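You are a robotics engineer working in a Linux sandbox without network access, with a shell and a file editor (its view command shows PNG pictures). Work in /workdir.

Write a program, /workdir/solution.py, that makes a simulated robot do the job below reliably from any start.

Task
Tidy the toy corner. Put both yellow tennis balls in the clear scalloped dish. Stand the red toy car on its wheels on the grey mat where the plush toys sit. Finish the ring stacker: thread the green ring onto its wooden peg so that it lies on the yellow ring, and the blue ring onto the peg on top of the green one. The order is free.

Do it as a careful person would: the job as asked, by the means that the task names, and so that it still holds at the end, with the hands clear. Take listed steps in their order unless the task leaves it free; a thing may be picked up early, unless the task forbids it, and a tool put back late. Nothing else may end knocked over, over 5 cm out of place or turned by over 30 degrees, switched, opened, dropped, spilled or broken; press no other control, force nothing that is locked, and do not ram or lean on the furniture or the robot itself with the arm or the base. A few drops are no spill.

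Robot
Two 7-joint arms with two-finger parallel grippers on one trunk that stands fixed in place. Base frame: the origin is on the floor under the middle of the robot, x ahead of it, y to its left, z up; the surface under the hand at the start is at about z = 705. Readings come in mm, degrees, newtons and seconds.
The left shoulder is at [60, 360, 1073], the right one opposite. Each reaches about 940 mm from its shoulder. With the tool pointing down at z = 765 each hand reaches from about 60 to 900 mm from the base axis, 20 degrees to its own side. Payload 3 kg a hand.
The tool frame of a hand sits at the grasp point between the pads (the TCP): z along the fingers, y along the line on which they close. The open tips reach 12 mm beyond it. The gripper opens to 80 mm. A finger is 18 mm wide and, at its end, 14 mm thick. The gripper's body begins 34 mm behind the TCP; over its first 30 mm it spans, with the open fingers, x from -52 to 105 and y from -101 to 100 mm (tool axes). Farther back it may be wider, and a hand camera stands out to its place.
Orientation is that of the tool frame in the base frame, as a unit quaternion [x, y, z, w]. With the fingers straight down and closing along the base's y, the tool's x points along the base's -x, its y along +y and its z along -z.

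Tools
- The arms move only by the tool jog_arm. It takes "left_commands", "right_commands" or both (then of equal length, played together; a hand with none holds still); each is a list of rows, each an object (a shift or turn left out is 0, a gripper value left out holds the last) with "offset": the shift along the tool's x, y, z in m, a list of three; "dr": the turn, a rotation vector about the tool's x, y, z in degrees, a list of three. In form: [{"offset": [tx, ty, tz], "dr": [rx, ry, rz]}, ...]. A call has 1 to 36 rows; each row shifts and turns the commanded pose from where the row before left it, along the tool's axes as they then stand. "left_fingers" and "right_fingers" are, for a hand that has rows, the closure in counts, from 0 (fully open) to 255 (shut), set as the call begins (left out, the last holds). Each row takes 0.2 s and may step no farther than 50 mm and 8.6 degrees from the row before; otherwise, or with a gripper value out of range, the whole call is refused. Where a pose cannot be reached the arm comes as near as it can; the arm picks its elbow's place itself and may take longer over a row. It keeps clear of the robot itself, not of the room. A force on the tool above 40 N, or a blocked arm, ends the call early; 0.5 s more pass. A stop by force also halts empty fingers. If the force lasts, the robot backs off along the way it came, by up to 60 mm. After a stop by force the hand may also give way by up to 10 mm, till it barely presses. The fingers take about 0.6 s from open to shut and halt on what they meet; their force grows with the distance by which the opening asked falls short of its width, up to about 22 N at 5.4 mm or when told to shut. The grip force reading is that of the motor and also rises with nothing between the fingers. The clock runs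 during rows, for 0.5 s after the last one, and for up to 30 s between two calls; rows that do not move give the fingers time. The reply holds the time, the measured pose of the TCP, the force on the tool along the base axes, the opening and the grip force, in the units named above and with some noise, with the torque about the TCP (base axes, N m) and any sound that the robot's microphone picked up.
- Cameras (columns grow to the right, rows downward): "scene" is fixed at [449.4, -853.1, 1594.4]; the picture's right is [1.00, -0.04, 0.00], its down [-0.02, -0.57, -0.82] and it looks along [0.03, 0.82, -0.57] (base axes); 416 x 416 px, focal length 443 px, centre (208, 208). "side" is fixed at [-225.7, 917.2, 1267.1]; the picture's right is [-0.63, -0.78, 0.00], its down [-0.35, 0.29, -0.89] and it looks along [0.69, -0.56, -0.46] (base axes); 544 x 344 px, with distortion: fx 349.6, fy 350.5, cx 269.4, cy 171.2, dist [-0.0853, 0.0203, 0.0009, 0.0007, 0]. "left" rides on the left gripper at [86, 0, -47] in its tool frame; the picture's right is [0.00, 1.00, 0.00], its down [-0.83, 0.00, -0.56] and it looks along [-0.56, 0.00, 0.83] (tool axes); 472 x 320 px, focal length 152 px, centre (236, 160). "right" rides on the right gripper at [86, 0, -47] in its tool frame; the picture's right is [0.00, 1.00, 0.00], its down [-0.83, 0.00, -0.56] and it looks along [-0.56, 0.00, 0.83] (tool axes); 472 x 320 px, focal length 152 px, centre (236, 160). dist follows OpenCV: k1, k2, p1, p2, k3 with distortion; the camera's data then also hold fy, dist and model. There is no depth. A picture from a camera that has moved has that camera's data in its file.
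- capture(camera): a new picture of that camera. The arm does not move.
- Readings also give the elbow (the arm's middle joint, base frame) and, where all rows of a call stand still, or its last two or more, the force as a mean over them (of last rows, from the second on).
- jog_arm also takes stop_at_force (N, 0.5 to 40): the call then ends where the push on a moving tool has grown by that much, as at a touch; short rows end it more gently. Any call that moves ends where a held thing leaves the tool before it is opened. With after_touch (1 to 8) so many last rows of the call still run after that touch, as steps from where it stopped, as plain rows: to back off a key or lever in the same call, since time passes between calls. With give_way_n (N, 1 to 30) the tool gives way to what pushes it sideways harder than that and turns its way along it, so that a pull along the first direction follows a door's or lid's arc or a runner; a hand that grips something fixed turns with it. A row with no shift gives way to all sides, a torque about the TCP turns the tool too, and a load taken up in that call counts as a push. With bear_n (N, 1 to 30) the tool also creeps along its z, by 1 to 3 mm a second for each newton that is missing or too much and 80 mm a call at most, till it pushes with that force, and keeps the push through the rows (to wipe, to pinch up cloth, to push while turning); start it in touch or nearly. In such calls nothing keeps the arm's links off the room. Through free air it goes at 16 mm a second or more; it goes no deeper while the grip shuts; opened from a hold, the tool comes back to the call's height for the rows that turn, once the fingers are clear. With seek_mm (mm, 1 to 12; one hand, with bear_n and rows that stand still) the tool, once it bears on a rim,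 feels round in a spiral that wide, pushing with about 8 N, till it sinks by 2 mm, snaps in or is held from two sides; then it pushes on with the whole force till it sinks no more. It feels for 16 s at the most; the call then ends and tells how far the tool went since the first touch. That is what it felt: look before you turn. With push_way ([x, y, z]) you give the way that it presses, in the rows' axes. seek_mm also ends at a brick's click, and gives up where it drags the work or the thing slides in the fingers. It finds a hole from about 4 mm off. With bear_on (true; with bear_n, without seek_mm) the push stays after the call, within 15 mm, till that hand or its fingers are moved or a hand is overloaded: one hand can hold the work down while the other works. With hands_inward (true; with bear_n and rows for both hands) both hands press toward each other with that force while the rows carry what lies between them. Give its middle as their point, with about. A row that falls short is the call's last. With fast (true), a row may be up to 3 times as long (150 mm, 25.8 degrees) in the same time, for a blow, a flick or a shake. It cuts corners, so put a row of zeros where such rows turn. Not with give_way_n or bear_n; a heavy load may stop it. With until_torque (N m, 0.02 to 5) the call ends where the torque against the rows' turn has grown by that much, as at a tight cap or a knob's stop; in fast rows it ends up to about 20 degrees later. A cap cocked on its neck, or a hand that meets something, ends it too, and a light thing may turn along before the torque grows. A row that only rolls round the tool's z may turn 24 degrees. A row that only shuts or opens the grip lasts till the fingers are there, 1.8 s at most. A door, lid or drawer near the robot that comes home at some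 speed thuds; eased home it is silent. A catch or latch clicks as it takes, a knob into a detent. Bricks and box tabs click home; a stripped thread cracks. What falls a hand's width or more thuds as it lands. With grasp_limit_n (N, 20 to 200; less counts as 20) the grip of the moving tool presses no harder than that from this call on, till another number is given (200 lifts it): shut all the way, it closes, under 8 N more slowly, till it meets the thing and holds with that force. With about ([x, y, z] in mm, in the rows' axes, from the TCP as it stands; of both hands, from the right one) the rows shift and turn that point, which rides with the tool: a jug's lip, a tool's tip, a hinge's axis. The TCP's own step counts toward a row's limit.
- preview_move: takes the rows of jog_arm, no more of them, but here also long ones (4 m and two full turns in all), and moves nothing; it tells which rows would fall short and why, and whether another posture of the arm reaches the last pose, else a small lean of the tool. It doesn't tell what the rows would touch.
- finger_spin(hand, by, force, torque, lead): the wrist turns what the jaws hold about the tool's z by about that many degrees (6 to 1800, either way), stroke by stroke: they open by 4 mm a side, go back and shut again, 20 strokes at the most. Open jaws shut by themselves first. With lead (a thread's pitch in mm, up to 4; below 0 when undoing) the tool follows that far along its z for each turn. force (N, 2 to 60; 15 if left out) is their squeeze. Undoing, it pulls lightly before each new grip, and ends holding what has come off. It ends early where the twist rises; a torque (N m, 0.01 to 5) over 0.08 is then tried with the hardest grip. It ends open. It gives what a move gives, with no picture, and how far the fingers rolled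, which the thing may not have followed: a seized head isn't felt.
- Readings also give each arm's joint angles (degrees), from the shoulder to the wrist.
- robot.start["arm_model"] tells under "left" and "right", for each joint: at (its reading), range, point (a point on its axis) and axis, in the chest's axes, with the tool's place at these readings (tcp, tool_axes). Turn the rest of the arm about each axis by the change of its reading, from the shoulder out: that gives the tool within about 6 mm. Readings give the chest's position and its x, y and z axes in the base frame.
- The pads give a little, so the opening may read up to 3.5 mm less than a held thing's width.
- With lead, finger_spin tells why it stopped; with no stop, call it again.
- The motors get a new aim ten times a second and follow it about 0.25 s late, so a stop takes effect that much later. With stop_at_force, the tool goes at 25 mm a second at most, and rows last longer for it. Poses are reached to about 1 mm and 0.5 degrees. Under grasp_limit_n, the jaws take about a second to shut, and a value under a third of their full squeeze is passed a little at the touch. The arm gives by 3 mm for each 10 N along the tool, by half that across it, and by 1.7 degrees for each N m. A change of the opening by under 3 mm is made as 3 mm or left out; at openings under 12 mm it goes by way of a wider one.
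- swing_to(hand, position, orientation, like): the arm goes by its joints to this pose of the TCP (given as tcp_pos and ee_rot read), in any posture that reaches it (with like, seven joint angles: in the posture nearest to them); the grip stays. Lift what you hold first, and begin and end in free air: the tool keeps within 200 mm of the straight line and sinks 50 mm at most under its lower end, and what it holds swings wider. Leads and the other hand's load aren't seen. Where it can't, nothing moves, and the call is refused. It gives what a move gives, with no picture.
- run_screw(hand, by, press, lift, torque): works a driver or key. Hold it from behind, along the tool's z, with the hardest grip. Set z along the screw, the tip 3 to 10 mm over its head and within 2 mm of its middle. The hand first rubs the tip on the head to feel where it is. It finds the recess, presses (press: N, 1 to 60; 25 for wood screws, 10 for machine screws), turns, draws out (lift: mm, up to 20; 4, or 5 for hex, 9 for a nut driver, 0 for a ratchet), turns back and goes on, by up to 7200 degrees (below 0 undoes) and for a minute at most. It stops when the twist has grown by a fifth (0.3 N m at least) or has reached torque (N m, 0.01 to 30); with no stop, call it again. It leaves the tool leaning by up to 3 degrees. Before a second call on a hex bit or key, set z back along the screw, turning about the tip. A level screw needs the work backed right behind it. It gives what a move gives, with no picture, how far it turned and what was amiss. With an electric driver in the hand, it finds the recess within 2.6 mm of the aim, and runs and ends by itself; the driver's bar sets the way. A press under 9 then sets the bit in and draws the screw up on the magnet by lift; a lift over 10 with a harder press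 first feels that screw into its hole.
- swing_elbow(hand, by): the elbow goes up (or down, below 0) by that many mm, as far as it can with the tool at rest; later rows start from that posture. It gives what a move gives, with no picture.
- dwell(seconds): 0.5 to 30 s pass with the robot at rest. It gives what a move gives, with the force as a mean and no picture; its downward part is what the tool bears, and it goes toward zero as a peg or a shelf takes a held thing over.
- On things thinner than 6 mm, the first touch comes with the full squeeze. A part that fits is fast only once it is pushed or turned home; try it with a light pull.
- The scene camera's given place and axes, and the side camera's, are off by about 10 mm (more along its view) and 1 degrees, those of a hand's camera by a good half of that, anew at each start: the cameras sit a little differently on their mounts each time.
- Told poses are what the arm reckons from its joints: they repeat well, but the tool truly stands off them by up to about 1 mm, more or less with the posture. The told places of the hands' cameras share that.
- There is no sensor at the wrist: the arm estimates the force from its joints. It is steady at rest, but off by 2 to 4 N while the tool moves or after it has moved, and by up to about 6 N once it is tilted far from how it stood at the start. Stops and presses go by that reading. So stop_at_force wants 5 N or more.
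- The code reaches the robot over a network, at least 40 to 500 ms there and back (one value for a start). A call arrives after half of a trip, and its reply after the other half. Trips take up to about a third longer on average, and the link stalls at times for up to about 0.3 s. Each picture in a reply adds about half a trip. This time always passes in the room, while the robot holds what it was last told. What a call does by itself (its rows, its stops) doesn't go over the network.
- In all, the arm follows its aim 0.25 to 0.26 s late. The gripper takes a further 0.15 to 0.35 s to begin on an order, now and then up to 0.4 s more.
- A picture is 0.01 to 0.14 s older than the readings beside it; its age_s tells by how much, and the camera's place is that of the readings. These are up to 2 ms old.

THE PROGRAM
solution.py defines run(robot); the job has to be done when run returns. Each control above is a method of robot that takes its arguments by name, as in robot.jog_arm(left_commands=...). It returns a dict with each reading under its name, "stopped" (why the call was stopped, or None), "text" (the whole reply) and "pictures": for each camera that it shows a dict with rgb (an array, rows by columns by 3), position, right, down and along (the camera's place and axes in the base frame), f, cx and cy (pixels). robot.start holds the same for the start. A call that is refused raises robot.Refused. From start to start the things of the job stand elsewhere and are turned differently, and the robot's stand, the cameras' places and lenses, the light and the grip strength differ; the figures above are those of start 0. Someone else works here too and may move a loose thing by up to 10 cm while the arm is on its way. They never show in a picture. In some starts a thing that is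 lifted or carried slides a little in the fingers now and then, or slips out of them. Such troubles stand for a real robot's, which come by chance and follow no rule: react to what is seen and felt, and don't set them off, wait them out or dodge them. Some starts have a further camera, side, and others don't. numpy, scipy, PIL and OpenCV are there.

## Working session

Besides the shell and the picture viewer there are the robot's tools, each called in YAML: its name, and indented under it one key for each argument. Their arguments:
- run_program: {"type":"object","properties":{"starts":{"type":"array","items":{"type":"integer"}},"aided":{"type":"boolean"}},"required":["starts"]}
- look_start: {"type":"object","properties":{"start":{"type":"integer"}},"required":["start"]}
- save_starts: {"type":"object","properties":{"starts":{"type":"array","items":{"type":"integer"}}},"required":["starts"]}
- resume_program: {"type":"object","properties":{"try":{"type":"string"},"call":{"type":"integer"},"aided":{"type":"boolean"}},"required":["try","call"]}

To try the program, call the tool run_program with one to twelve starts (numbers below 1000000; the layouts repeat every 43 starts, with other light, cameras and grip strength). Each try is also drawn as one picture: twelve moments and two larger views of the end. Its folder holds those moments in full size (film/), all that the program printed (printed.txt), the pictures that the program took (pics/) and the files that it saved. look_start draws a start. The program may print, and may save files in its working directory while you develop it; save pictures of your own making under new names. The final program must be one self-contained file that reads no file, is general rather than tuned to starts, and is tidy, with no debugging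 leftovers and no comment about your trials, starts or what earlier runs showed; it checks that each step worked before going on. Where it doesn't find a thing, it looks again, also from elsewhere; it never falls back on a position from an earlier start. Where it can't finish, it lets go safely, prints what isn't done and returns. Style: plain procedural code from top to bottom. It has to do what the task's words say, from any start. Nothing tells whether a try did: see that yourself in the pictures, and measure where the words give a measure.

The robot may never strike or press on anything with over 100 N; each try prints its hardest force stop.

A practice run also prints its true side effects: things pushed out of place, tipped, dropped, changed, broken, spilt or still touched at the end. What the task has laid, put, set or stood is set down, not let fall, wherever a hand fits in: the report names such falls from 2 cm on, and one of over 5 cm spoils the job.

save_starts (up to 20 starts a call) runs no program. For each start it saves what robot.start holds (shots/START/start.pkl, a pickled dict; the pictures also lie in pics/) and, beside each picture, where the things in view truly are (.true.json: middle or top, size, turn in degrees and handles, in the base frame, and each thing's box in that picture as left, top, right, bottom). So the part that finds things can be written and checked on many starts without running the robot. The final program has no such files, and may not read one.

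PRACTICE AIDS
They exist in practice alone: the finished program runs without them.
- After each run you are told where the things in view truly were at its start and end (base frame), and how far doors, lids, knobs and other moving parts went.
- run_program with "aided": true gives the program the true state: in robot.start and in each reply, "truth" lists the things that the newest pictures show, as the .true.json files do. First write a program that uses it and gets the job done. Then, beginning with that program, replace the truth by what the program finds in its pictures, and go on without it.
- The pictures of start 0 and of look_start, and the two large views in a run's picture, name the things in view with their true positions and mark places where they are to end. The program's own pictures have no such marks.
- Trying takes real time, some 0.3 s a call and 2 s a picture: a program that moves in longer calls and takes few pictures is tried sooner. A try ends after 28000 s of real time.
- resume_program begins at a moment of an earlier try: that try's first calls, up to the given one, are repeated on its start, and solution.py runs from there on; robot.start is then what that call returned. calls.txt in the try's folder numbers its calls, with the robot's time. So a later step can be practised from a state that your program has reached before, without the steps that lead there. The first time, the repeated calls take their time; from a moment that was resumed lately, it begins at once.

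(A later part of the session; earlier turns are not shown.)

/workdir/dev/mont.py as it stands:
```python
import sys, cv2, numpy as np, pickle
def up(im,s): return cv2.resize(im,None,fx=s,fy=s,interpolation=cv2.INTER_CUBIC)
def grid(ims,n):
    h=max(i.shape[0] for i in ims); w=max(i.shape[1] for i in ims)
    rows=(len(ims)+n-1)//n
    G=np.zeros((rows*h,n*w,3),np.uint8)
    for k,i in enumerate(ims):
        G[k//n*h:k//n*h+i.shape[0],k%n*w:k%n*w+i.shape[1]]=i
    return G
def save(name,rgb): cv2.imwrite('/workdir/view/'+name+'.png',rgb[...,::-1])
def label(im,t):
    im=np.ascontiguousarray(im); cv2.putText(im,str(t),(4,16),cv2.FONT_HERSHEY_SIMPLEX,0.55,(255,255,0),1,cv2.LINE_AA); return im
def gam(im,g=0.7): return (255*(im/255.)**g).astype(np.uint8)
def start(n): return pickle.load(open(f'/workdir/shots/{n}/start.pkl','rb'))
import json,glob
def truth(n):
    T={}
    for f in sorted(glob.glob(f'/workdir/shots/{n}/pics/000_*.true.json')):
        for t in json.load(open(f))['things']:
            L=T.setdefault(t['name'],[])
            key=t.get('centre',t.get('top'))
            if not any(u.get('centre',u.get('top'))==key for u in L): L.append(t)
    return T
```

View /workdir/view/m1.png

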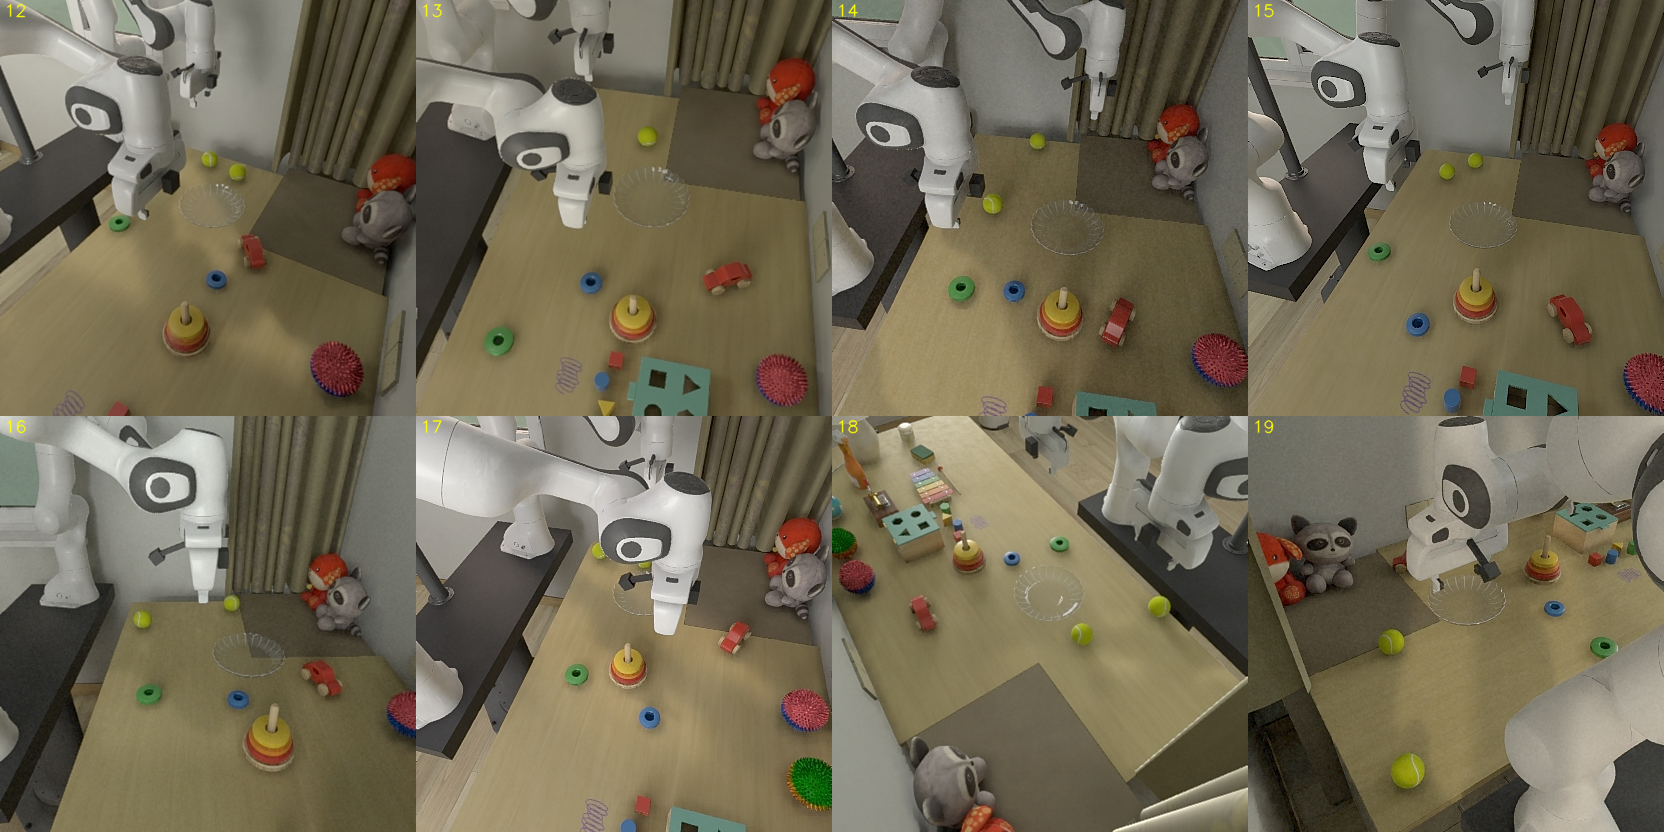

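View /workdir/view/m2.png

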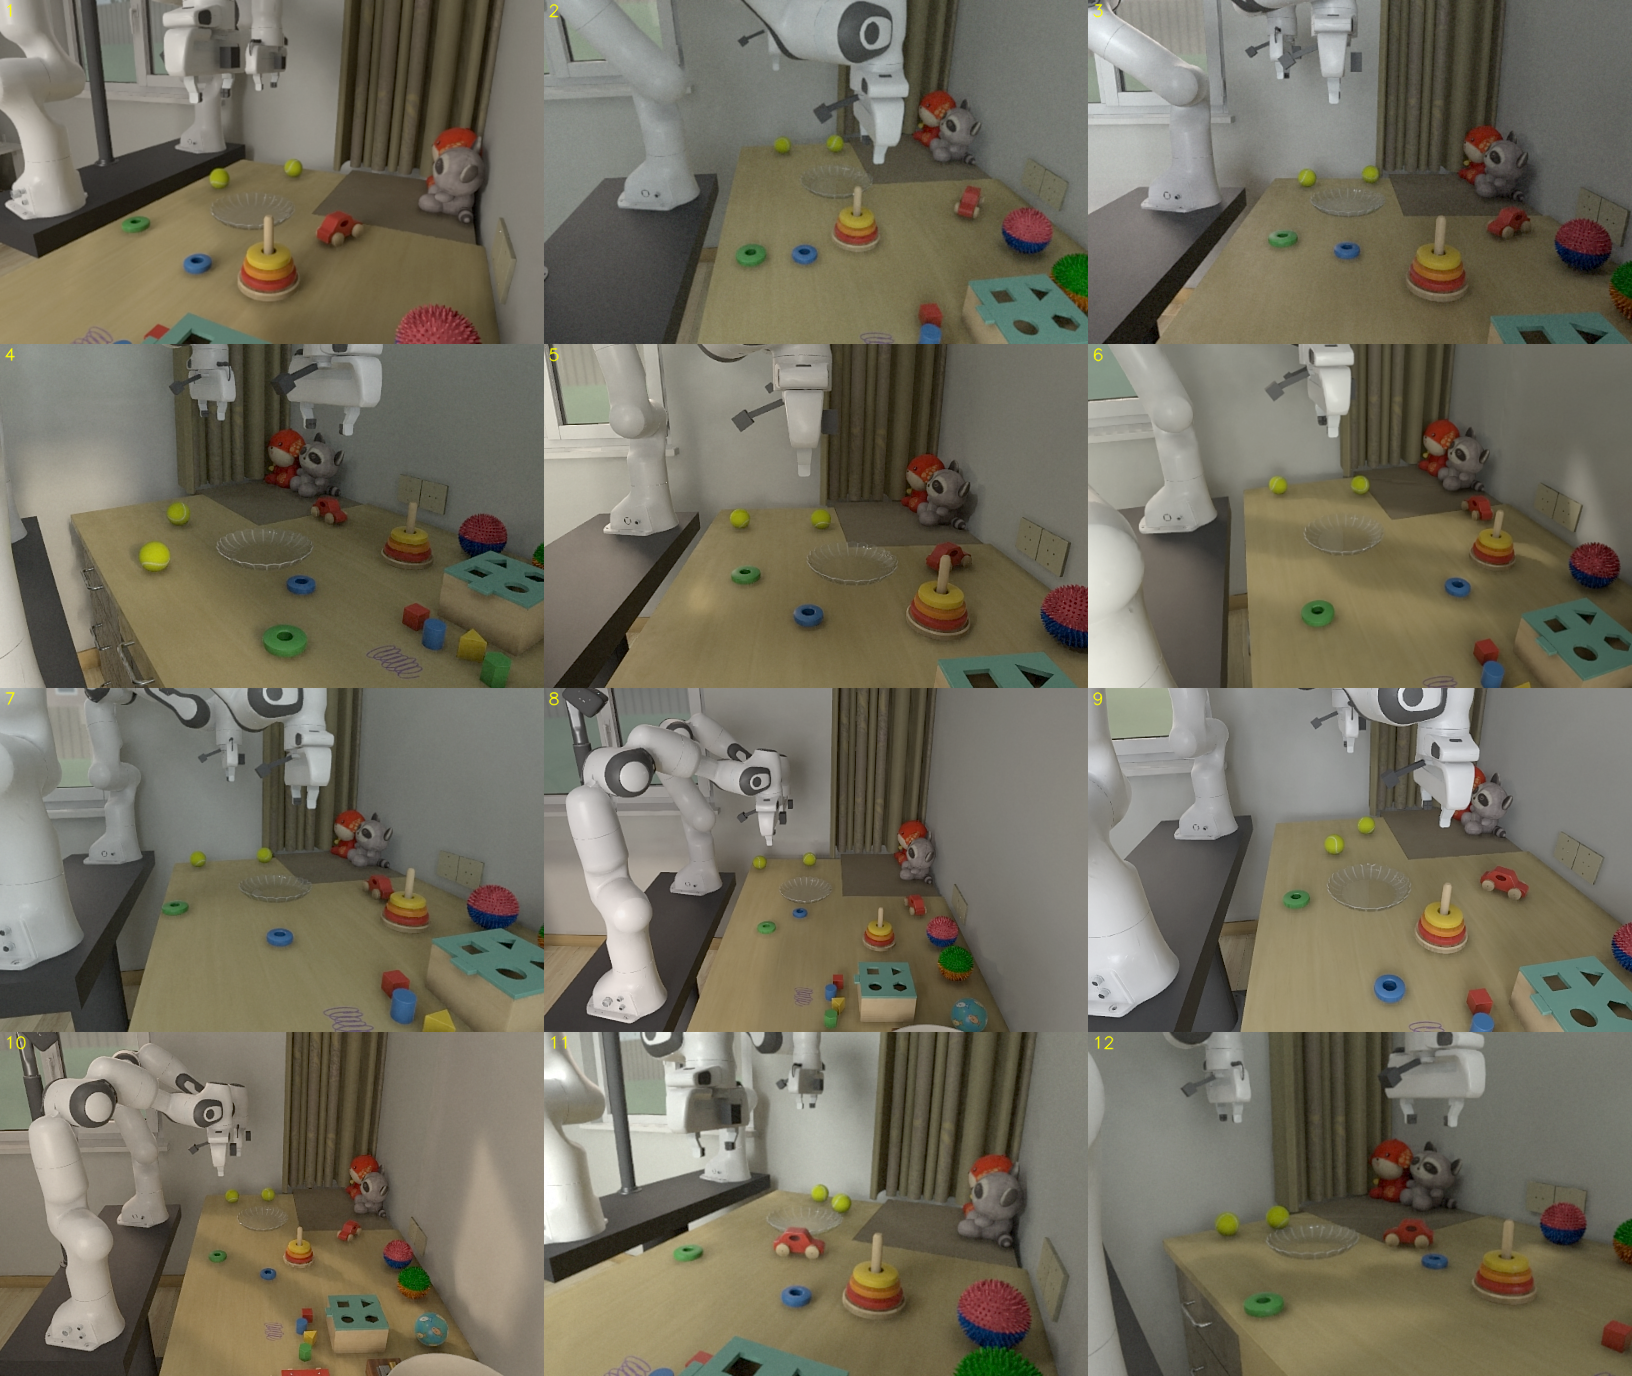

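```bash
cd /workdir/dev; cat > kin.py <<'E'
import numpy as np
from scipy.spatial.transform import Rotation as Rot

def make_arm(start, side):
    m = start["arm_model"][side]
    chest = np.array(start["chest position"], float)
    return dict(at=np.array(m["at"], float), lo=np.array(m["range"], float)[:, 0], hi=np.array(m["range"], float)[:, 1],
                point=np.array(m["point"], float) + chest,
                axis=np.array(m["axis"], float) / np.linalg.norm(m["axis"], axis=1)[:, None],
                tcp=np.array(m["tcp"], float) + chest, rot=Rot.from_matrix(np.array(m["tool_axes"], float).T).as_matrix())

def forward(arm, q):
    q = np.atleast_2d(q); n = len(q)
    R = np.tile(np.eye(3), (n, 1, 1)); t = np.zeros((n, 3))
    pts = np.empty((n, 7, 3)); axs = np.empty((n, 7, 3))
    for j in range(7):
        a, p = arm["axis"][j], arm["point"][j]
        pts[:, j] = R @ p + t; axs[:, j] = R @ a
        K = np.array([[0, -a[2], a[1]], [a[2], 0, -a[0]], [-a[1], a[0], 0]])
        d = np.radians(q[:, j] - arm["at"][j])[:, None, None]
        R = R @ (np.eye(3) + np.sin(d) * K + (1 - np.cos(d)) * (K @ K))
        t = pts[:, j] - R @ p
    return R @ arm["tcp"] + t, R @ arm["rot"], pts, axs

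def ik(arm, P, R, q0, iters=60, rest=None, margin=3):
    q = np.array(np.broadcast_to(q0, (len(P), 7)), float)
    for it in range(iters):
        p, r, pts, axs = forward(arm, q)
        e = np.hstack([(P - p) / 300, Rot.from_matrix(R @ r.transpose(0, 2, 1)).as_rotvec()])
        J = np.concatenate([np.cross(axs, p[:, None] - pts) / 300, axs], 2).transpose(0, 2, 1)
        lam = 0.05 * np.sum(e * e, 1) + 1e-5
        Jp = J.transpose(0, 2, 1) @ np.linalg.inv(J @ J.transpose(0, 2, 1) + lam[:, None, None] * np.eye(6))
        dq = (Jp @ e[:, :, None])[:, :, 0]
        if rest is not None and it < iters - 12:
            g = np.radians(rest - q) * np.array([0.1, 0, 0.3, 0, 0.1, 0, 0])
            dq += g - (Jp @ (J @ g[:, :, None]))[:, :, 0]
        dq *= np.minimum(1, 0.4 / (np.abs(dq).max(1, keepdims=True) + 1e-9))
        q = np.clip(q + np.degrees(dq), arm["lo"] + margin, arm["hi"] - margin)
    p, r, _, _ = forward(arm, q)
    return q, np.linalg.norm(P - p, axis=1), np.degrees(Rot.from_matrix(R @ r.transpose(0, 2, 1)).magnitude())

def tool_rot(az, tilt):
    """tool x (camera side) points to azimuth az; the fingers lean by tilt toward it."""
    a, t = np.radians(az), np.radians(tilt)
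    h = np.array([np.cos(a), np.sin(a), 0]); u = np.array([0, 0, 1.0])
    z = h * np.sin(t) - u * np.cos(t); x = h * np.cos(t) + u * np.sin(t)
    return np.column_stack([x, np.cross(z, x), z])

def best_ik(arm, p, R, side):
    sg = -1 if side == "left" else 1
    d = p - arm["point"][0]; a = sg * np.degrees(np.arctan2(d[1], d[0]))
    seeds = np.array([[a, 30, 0, 100, 0, 50, s] for s in (-180, -120, -60, 0, 60, 110)], float)
    q, ep, er = ik(arm, np.tile(p, (6, 1)), np.tile(R, (6, 1, 1)), seeds, rest=seeds)
    k = np.argmin(ep + er * 5 + 0.001 * np.abs(q[:, [2, 4]]).sum(1))
    return q[k], ep[k], er[k]
E
cat > probe1_body.py <<'E'

import pickle
def show(tag, r):
    print("==", tag, list(r.keys()) if tag.endswith("!") else "", "pics", list(r.get("pictures", {})), "stopped", r.get("stopped"))
    if tag.endswith("!"): print(r["text"])

def run(robot):
    st = robot.start
    arms = {s: make_arm(st, s) for s in ("left", "right")}
    shots = []
    def swing(side, p, R, tag=""):
        p = np.array(p, float)
        q, ep, er = best_ik(arms[side], p, R, side)
        try:
            r = robot.swing_to(hand=side, position=p.tolist(), orientation=Rot.from_matrix(R).as_quat().tolist(), like=q.tolist())
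        except robot.Refused as e:
            print("refused", side, p, q.round(), ep, e); return None
        show("swing" + tag, r)
        f = forward(arms[side], r[side + "_joint angles"])[0][0]
        print(side, p, "q", q.round(), round(ep, 2), "got", r[side + "_joint angles"], r[side + "_tcp_pos"], "fk", f.round(1), "t", r["t"], r[side+"_force"])
        return r
    def snap(cam, r0, tag=""):
        r = robot.capture(camera=cam)
        show("cap" + tag, r)
        shots.append((cam, r["pictures"][cam], {k: v for k, v in r.items() if k not in ("pictures", "text")}))
    r = robot.jog_arm(left_commands=[{"offset": [0, 0, -0.02]}]); show("jog!", r)
    r = robot.preview_move(left_commands=[{"offset": [-0.3, 0, 0]}, {"offset": [-0.4, 0, 0]}, {"dr": [0, 0, 170]}]); show("prev!", r)
    r = robot.dwell(seconds=0.5); show("dwell!", r)
    r = swing("right", [600, 60, 900], tool_rot(30, 45), "!"); snap("right", r, "!"); snap("scene", r); snap("side", r)
    for p, az, t in [([610, 40, 870], 30, 45), ([560, 0, 830], 30, 30), ([470, -70, 760], 30, 45), ([540, 0, 800], 60, 60), ([480, -61, 880], 180, 30), ([480, -200, 1000], 180, 0)]:
        r = swing("right", p, tool_rot(az, t)); snap("right", r)
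    for p, az, t in [([600, 300, 950], -10, 45), ([800, 230, 860], -10, 45), ([850, 200, 830], -10, 45), ([820, 130, 800], -20, 45), ([820, 280, 830], -40, 45), ([540, 312, 950], 0, 35), ([500, 300, 1000], 180, 0)]:
        r = swing("left", p, tool_rot(az, t)); snap("left", r)
    # the left camera looks at the right hand
    swing("right", [500, -80, 1000], tool_rot(180, 0))
    swing("left", [500, 160, 1000], tool_rot(-90, 110)); snap("left", r)
    swing("left", [500, 200, 1060], tool_rot(-90, 100)); snap("left", r)
    swing("right", [500, -60, 1000], tool_rot(135, 0)); snap("left", r)
    swing("right", [500, -60, 1000], tool_rot(90, 0)); snap("left", r)
    swing("right", [500, -60, 1000], tool_rot(-90, 0)); snap("left", r)
    pickle.dump(shots, open("shots.pkl", "wb"))
E
cat kin.py probe1_body.py > ../solution.py
```

```text
(no output)
```

run_program:
  starts: [0]
  aided: true

```text
start 0: the program ran to its end; ended at 72 s after 44 calls; force stops 0; side effects: none; picture: runs/002_start0/film.png
truly, at the start (base frame, mm): tennis ball middle [554.0, 588.0, 738.0], turned -4.0 degrees; clear scalloped dish middle [544.0, 312.0, 720.0], turned 68.0 degrees; tennis ball middle [321.0, 652.0, 738.0], turned 166.0 degrees; toy car middle [912.0, 179.0, 736.0], turned -19.0 degrees; grey top top [865.0, 659.0, 705.0], turned -90.0 degrees; green stacking ring middle [280.0, 209.0, 714.0], turned -1.0 degrees; ring stacker middle [632.0, 52.0, 776.0], turned -170.0 degrees; blue stacking ring middle [480.0, -61.0, 714.0], turned -90.0 degrees; yellow stacking ring middle [632.0, 52.0, 766.0], turned -171.0 degrees; orange stacking ring middle [632.0, 52.0, 748.0], turned -171.0 degrees; red stacking ring middle [632.0, 52.0, 730.0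], turned -170.0 degrees; red cube block middle [630.0, -140.0, 721.0], turned -90.0 degrees; shape sorter lid middle [763.0, -215.0, 794.0], turned to -0.0 degrees (shut 0.0, open 115.0); blue cylinder block middle [608.0, -193.0, 724.0], turned -73.0 degrees; shape sorter box middle [765.0, -215.0, 747.0], turned -90.0 degrees; yellow triangle block middle [635.0, -243.0, 724.0], turned -56.0 degrees
truly, at the end (base frame, mm): tennis ball middle [554.0, 588.0, 738.0], turned -4.0 degrees; clear scalloped dish middle [544.0, 312.0, 720.0], turned 68.0 degrees; tennis ball middle [321.0, 652.0, 738.0], turned 166.0 degrees; toy car middle [912.0, 179.0, 736.0], turned -19.0 degrees; grey top top [865.0, 659.0, 705.0], turned -90.0 degrees; green stacking ring middle [280.0, 209.0, 714.0], turned -1.0 degrees; ring stacker middle [632.0, 52.0, 776.0], turned -170.0 degrees; blue stacking ring middle [480.0, -61.0, 714.0], turned -90.0 degrees; yellow stacking ring middle [632.0, 52.0, 766.0], turned -171.0 degrees; orange stacking ring middle [632.0, 52.0, 748.0], turned -171.0 degrees; red cube block middle [630.0, -140.0, 721.0], turned -90.0 degrees; red stacking ring middle [632.0, 52.0, 730.0], turned -170.0 degrees; blue cylinder block middle [608.0, -193.0, 724.0], turned -73.0 degrees; yellow triangle block middle [635.0, -243.0, 724.0], turned -56.0 degrees; shape sorter lid middle [763.0, -215.0, 794.0], turned to -0.0 degrees (shut 0.0, open 115.0); green hexagon block middle [608.0, -299.0, 724.0], turned -39.0 degrees
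truly, parts that move: shape sorter lid turns from 0 (shut) to 115 (open) degrees: -0 at the start, -0 to -0 on the way, -0 at the end; rear wheels of the red toy car turns from 0 (shut) to 360 (open) degrees: 0 at the start, 0 to 0 on the way, 0 at the end; front wheels of the red toy car turns from 0 (shut) to 360 (open) degrees: 0 at the start, 0 to 0 on the way, 0 at the end
e
== swing  pics [] stopped None
left [820. 130. 800.] q [  13.   59.    5.   89.   -4.  -13. -183.] 0.0 got [13.5, 58.8, 1.5, 89.0, -13.3, -12.8, -171.9] [819.9, 129.7, 800.2] fk [819.8 129.5 800.1] t 38.9 [2.3, 0.3, 0.7]
== cap  pics ['left'] stopped None
== swing  pics [] stopped None
left [820. 280. 830.] q [-11.  50.  22.  91.  64.  13.  78.] 0.0 got [-9.9, 50.2, 20.4, 90.4, 65.8, 13.6, 77.3] [820.1, 280.1, 829.4] fk [820.5 281.3 829.9] t 45.8 [2.6, 0.3, -0.3]
== cap  pics ['left'] stopped None
== swing  pics [] stopped None
left [540. 312. 950.] q [  -3.   -0.   -3.  145. -101.   -4.  -84.] 0.0 got [-4.3, -0.3, -1.7, 144.5, -102.7, -3.7, -82.4] [539.9, 312.0, 950.7] fk [539.7 311.4 950.4] t 50.6 [2.5, -0.7, 0.5]
== cap  pics ['left'] stopped None
== swing  pics [] stopped None
left [ 500.  300. 1000.] q [  8. -12.   0. 144.   0.  49.   8.] 0.0 got [4.3, -12.1, 3.5, 143.5, 1.1, 48.8, 7.1] [499.9, 299.5, 999.7] fk [500.3 299.5 999.9] t 53.9 [0.9, 0.8, 1.1]
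== cap  pics ['left'] stopped None
== swing  pics [] stopped None
right [ 500.  -80. 1000.] q [ 32.   0.  -0. 129.   0.  50.  32.] 0.0 got [24.7, 0.4, 7.6, 129.2, 0.0, 50.4, 32.5] [499.9, -81.1, 1000.2] fk [ 500.7  -81.3 1000.3] t 56.0 [-0.2, 1.1, 0.2]
== swing  pics [] stopped None
left [ 500.  160. 1000.] q [ -1.  22.  -2. 137.  95. 110.  22.] 0.0 got [-0.9, 21.7, -2.3, 137.4, 94.8, 110.3, 22.2] [500.1, 159.8, 1000.3] fk [ 500.4  160.4 1000.3] t 59.0 [4.7, 1.4, 3.8]
== cap  pics ['left'] stopped None
== swing  pics [] stopped None
left [ 500.  200. 1060.] q [ -3.   7.  -6. 141.  89. 103.  33.] 0.0 got [-2.5, 6.8, -5.9, 140.7, 89.0, 103.2, 33.3] [500.1, 200.4, 1060.4] fk [ 500.6  201.1 1060.6] t 60.4 [3.8, 2.1, 1.3]
== cap  pics ['left'] stopped None
== swing  pics [] stopped None
right [ 500.  -60. 1000.] q [ 34.   2.   0. 127.   0.  51.  79.] 0.0 got [25.9, 2.2, 8.4, 127.0, -0.5, 51.0, 79.5] [499.8, -60.7, 1000.1] fk [499.7 -60.7 999.8] t 62.4 [0.3, 0.9, 0.2]
== cap  pics ['left'] stopped None
== swing  pics [] stopped None
right [ 500.  -60. 1000.] q [ 37.   2.  -3. 127.   0.  51. 116.] 0.02 got [116.2, 21.7, -85.4, 125.8, 26.3, 55.4, 105.4] [500.0, -60.6, 999.8] fk [ 500.4  -60.5 1000.1] t 66.0 [0.5, 0.5, -1.2]
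== cap  pics ['left'] stopped None
== swing  pics [] stopped None
right [ 500.  -60. 1000.] q [ 34.   2.   0. 127.   0.  51. -56.] 0.0 got [48.9, 2.3, -14.7, 127.0, 0.7, 50.8, -56.1] [499.9, -60.2, 1000.5] fk [500.  -60.1 999.6] t 71.4 [-0.8, 0.7, -0.6]
== cap  pics ['left'] stopped None
```

```bash
cd /workdir/runs/002_start0; ls . pics | head -30; grep -v '^== cap\|^== swing  ' printed.txt | cut -c1-700 | head -110; head -8 calls.txt
```

```text
.:
calls.txt
film
film.png
pics
printed.txt
shots.pkl
solution.py

pics:
000_left.json
000_left.png
000_right.json
000_right.png
000_scene.json
000_scene.png
000_side.json
000_side.png
006_right.json
006_right.png
007_scene.json
007_scene.png
008_side.json
008_side.png
010_right.json
010_right.png
012_right.json
012_right.png
015_right.json
015_right.png
== jog! ['stopped', 'text', 't', 'left_tcp_pos', 'left_ee_rot', 'left_force', 'left_moment', 'left_width', 'left_finger_force', 'left_joint angles', 'left_elbow', 'right_tcp_pos', 'right_ee_rot', 'right_force', 'right_moment', 'right_width', 'right_finger_force', 'right_joint angles', 'right_elbow', "left joints allow a turn about the tool's z of", 'chest position', 'chest axes', 'truth', 'pictures'] pics [] stopped None
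t: 1.3
left_tcp_pos: [394.0, 544.0, 1017.5]
left_ee_rot: [0.0, 1.0, 0.0, 0.0]
left_force: [0.6, 0.8, -0.1]
left_moment: [0.07, -0.25, 0.16]
left_width: 80.0
left_finger_force: 0.0
left_joint angles: [-29.3, -25.4, 0.5, 153.1, 0.3, 52.3, -29.1]
left_elbow: [7.0, 329.9, 1394.0]
right_tcp_pos: [636.0, 18.7, 1003.5]
right_ee_rot: [0.0, 1.0, 0.0, 0.0]
right_force: [-0.1, 0.0, -0.5]
right_moment: [-0.03, 0.03, 0.0]
right_width: 80.0
right_finger_force: 0.2
right_joint angles: [30.2, 28.3, 3.9, 89.0, -2.1, 62.9, 34.5]
right_elbow: [248.9, -244.1, 1311.9]
left joints allow a turn about the tool's z of: [230.0, -190.0]
chest position: [0.1, 0.2, 1073.1]
chest axes: [[1.0, 0.0, 0.0], [0.0, 1.0, 0.0], [0.0, 0.0, 1.0]]
== prev! ['stopped', 'text', 'left hand would fall short', 'truth', 'pictures'] pics [] stopped None
left hand would fall short: row 2, 3 (row 2: the arm is stretched; short by 265.0 mm and 0.0 degrees; no clear posture reaches the last pose from here)
== dwell! ['stopped', 'text', 't', 'left_tcp_pos', 'left_ee_rot', 'left_force', 'left_mean force', 'left_moment', 'left_width', 'left_finger_force', 'left_joint angles', 'left_elbow', 'right_tcp_pos', 'right_ee_rot', 'right_force', 'right_mean force', 'right_moment', 'right_width', 'right_finger_force', 'right_joint angles', 'right_elbow', 'chest position', 'chest axes', 'truth', 'pictures'] pics [] stopped None
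t: 2.4
left_tcp_pos: [394.0, 544.0, 1017.5]
left_ee_rot: [0.0, 1.0, 0.0, 0.0]
left_force: [0.5, 0.8, -0.1]
left_mean force: [0.57, 0.77, -0.11]
left_moment: [0.09, -0.26, 0.16]
left_width: 80.0
left_finger_force: 0.1
left_joint angles: [-29.3, -25.4, 0.5, 153.1, 0.3, 52.3, -29.1]
left_elbow: [7.0, 329.9, 1394.0]
right_tcp_pos: [636.0, 18.7, 1003.5]
right_ee_rot: [0.0, 1.0, 0.0, 0.0]
right_force: [-0.1, -0.1, -0.5]
right_mean force: [-0.07, -0.04, -0.52]
right_moment: [-0.03, 0.05, -0.02]
right_width: 80.0
right_finger_force: 0.1
right_joint angles: [30.2, 28.3, 3.9, 89.0, -2.1, 62.9, 34.5]
right_elbow: [248.9, -244.1, 1311.9]
chest position: [0.1, 0.2, 1073.1]
chest axes: [[1.0, 0.0, 0.0], [0.0, 1.0, 0.0], [0.0, 0.0, 1.0]]
== swing! ['stopped', 'text', 't', 'left_tcp_pos', 'left_ee_rot', 'left_force', 'left_moment', 'left_width', 'left_finger_force', 'left_joint angles', 'left_elbow', 'right_tcp_pos', 'right_ee_rot', 'right_force', 'right_moment', 'right_width', 'right_finger_force', 'right_joint angles', 'right_elbow', 'chest position', 'chest axes', 'truth', 'pictures'] pics [] stopped None
t: 8.2
left_tcp_pos: [394.0, 543.8, 1017.6]
left_ee_rot: [0.0, 1.0, 0.0, 0.0]
left_force: [0.7, 1.3, 2.0]
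left_moment: [0.14, -0.1, 0.09]
left_width: 80.0
left_finger_force: 0.1
left_joint angles: [-29.3, -25.4, 0.5, 153.1, 0.3, 52.3, -29.0]
left_elbow: [7.2, 328.9, 1393.9]
right_tcp_pos: [600.2, 60.1, 899.8]
right_ee_rot: [0.892, 0.241, 0.37, -0.098]
right_force: [0.0, -0.1, -0.1]
right_moment: [0.12, -0.19, -0.01]
right_width: 80.0
right_finger_force: 0.2
right_joint angles: [52.4, 33.0, -12.1, 122.2, 12.1, -18.9, -178.4]
right_elbow: [220.1, -181.1, 1294.2]
chest position: [0.1, 0.1, 1073.1]
chest axes: [[1.0, 0.0, 0.0], [0.0, 1.0, 0.0001], [0.0, -0.0001, 1.0]]
right [600.  60. 900.] q [  51.   33.  -10.  122.   16.  -19. -183.] 0.0 got [52.4, 33.0, -12.1, 122.2, 12.1, -18.9, -178.4] [600.2, 60.1, 899.8] fk [600.5  60.6 900.6] t 8.2 [0.0, -0.1, -0.1]
taken
right [610.  40. 870.] q [  44.   36.   -5.  122.   12.  -23. -182.] 0.0 got [46.4, 36.5, -8.7, 122.0, 7.6, -22.6, -176.9] [610.2, 39.7, 869.9] fk [610.   40.2 869.5] t 9.6 [-1.3, 0.5, -0.2]
right [560.   0. 830.] q [  44.   31.   -8.  130.    1.  -11. -172.] 0.0 got [44.3, 31.3, -7.2, 130.0, 4.8, -11.2, -175.8] [560.3, -0.2, 830.0] fk [ 5.608e+02 -3.000e-01  8.306e+02] t 10.8 [0.5, 1.4, 0.9]
right [470. -70. 760.] q [  14.   30.   19.  135. -161.   30.  -18.] 2.48 got [1.3, 33.2, 29.2, 135.1, -163.2, 31.2, -28.0] [470.3, -70.1, 760.0] fk [470.4 -70.4 759.8] t 15.6 [0.8, 0.2, -0.1]
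right [540.   0. 800.] q [ 33.  32.  -0. 125. 142.  40.  16.] 0.0 got [30.8, 32.2, 2.1, 124.4, 142.2, 39.4, 15.2] [540.1, 0.0, 799.8] fk [ 5.404e+02 -6.000e-01  7.996e+02] t 23.7 [-0.1, -0.4, -0.7]
right [480. -61. 880.] q [ 30.  24.   0. 113.  16.  70.  22.] 0.0 got [31.0, 24.3, -0.5, 113.2, 16.0, 69.7, 21.2] [480.4, -61.3, 879.3] fk [480.1 -60.5 879.5] t 27.6 [-0.5, -0.2, 0.2]
right [ 480. -200. 1000.] q [ 21. -11.   0. 143.   0.  49.  21.] 0.0 got [20.0, -11.3, 0.8, 142.7, 0.3, 48.6, 20.8] [479.9, -200.3, 1000.1] fk [ 480.4 -200.  1000. ] t 29.6 [-0.2, 1.0, 0.6]
left [600. 300. 950.] q [   2.   10.    0.  152.  -11.  -26. -175.] 0.0 got [3.0, 9.6, -0.2, 151.5, -11.6, -26.3, -174.7] [600.2, 299.7, 949.9] fk [599.9 299.7 949.8] t 34.0 [1.9, 0.3, 0.2]
left [800. 230. 860.] q [  10.   45.    0.  105.   -0.  -16. -180.] 0.0 got [11.1, 45.0, -2.8, 105.3, -7.5, -15.2, -171.9] [800.2, 229.8, 860.1] fk [800.2 230.6 860.4] t 36.2 [1.2, -0.4, -0.2]
left [850. 200. 830.] q [  14.   56.   -2.   89.    1.  -10. -178.] 0.0 got [13.4, 56.1, -3.6, 88.4, -7.0, -9.4, -170.0] [850.0, 199.6, 830.5] fk [850.3 199.1 831.5] t 37.6 [0.4, -0.5, 1.1]
left [820. 130. 800.] q [  13.   59.    5.   89.   -4.  -13. -183.] 0.0 got [13.5, 58.8, 1.5, 89.0, -13.3, -12.8, -171.9] [819.9, 129.7, 800.2] fk [819.8 129.5 800.1] t 38.9 [2.3, 0.3, 0.7]
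left [820. 280. 830.] q [-11.  50.  22.  91.  64.  13.  78.] 0.0 got [-9.9, 50.2, 20.4, 90.4, 65.8, 13.6, 77.3] [820.1, 280.1, 829.4] fk [820.5 281.3 829.9] t 45.8 [2.6, 0.3, -0.3]
left [540. 312. 950.] q [  -3.   -0.   -3.  145. -101.   -4.  -84.] 0.0 got [-4.3, -0.3, -1.7, 144.5, -102.7, -3.7, -82.4] [539.9, 312.0, 950.7] fk [539.7 311.4 950.4] t 50.6 [2.5, -0.7, 0.5]
left [ 500.  300. 1000.] q [  8. -12.   0. 144.   0.  49.   8.] 0.0 got [4.3, -12.1, 3.5, 143.5, 1.1, 48.8, 7.1] [499.9, 299.5, 999.7] fk [500.3 299.5 999.9] t 53.9 [0.9, 0.8, 1.1]
right [ 500.  -80. 1000.] q [ 32.   0.  -0. 129.   0.  50.  32.] 0.0 got [24.7, 0.4, 7.6, 129.2, 0.0, 50.4, 32.5] [499.9, -81.1, 1000.2] fk [ 500.7  -81.3 1000.3] t 56.0 [-0.2, 1.1, 0.2]
left [ 500.  160. 1000.] q [ -1.  22.  -2. 137.  95. 110.  22.] 0.0 got [-0.9, 21.7, -2.3, 137.4, 94.8, 110.3, 22.2] [500.1, 159.8, 1000.3] fk [ 500.4  160.4 1000.3] t 59.0 [4.7, 1.4, 3.8]
left [ 500.  200. 1060.] q [ -3.   7.  -6. 141.  89. 103.  33.] 0.0 got [-2.5, 6.8, -5.9, 140.7, 89.0, 103.2, 33.3] [500.1, 200.4, 1060.4] fk [ 500.6  201.1 1060.6] t 60.4 [3.8, 2.1, 1.3]
right [ 500.  -60. 1000.] q [ 34.   2.   0. 127.   0.  51.  79.] 0.0 got [25.9, 2.2, 8.4, 127.0, -0.5, 51.0, 79.5] [499.8, -60.7, 1000.1] fk [499.7 -60.7 999.8] t 62.4 [0.3, 0.9, 0.2]
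right [ 500.  -60. 1000.] q [ 37.   2.  -3. 127.   0.  51. 116.] 0.02 got [116.2, 21.7, -85.4, 125.8, 26.3, 55.4, 105.4] [500.0, -60.6, 999.8] fk [ 500.4  -60.5 1000.1] t 66.0 [0.5, 0.5, -1.2]
right [ 500.  -60. 1000.] q [ 34.   2.   0. 127.   0.  51. -56.] 0.0 got [48.9, 2.3, -14.7, 127.0, 0.7, 50.8, -56.1] [499.9, -60.2, 1000.5] fk [500.  -60.1 999.6] t 71.4 [-0.8, 0.7, -0.6]
1 1.3 s jog_arm
2 1.4 s preview_move
3 2.4 s dwell
4 8.2 s swing_to
5 8.3 s capture
6 8.4 s capture
7 8.6 s capture
8 9.6 s swing_to
```

```bash
cd /workdir/dev; python3 -c "
from mont import *
S=pickle.load(open('../runs/002_start0/shots.pkl','rb'))
print(len(S),[s[0] for s in S]); print(S[0][2].keys()); print({k:v for k,v in S[0][1].items() if k!='rgb'})
save('a',grid([label(up(gam(S[i][1]['rgb']),2),i) for i in [0,3,4,5,6,7]],2))
save('b',grid([label(up(gam(S[i][1]['rgb']),2),i) for i in [9,10,11,12,13,14]],2))
save('c',grid([label(up(gam(S[i][1]['rgb']),2),i) for i in [16,17,18,19,20]],2))
"
```

```text
21 ['right', 'scene', 'side', 'right', 'right', 'right', 'right', 'right', 'right', 'left', 'left', 'left', 'left', 'left', 'left', 'left', 'left', 'left', 'left', 'left', 'left']
dict_keys(['stopped', 'taken', 'truth'])
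{'position': array([623.8,  73.5, 994. ]), 'right': array([ 0.5026, -0.8645,  0.0015]), 'down': array([-0.8493, -0.494 , -0.1864]), 'along': array([ 0.1619,  0.0924, -0.9824]), 'f': 152.2, 'cx': 236.0, 'cy': 160.0, 'age_s': 0.035}
```

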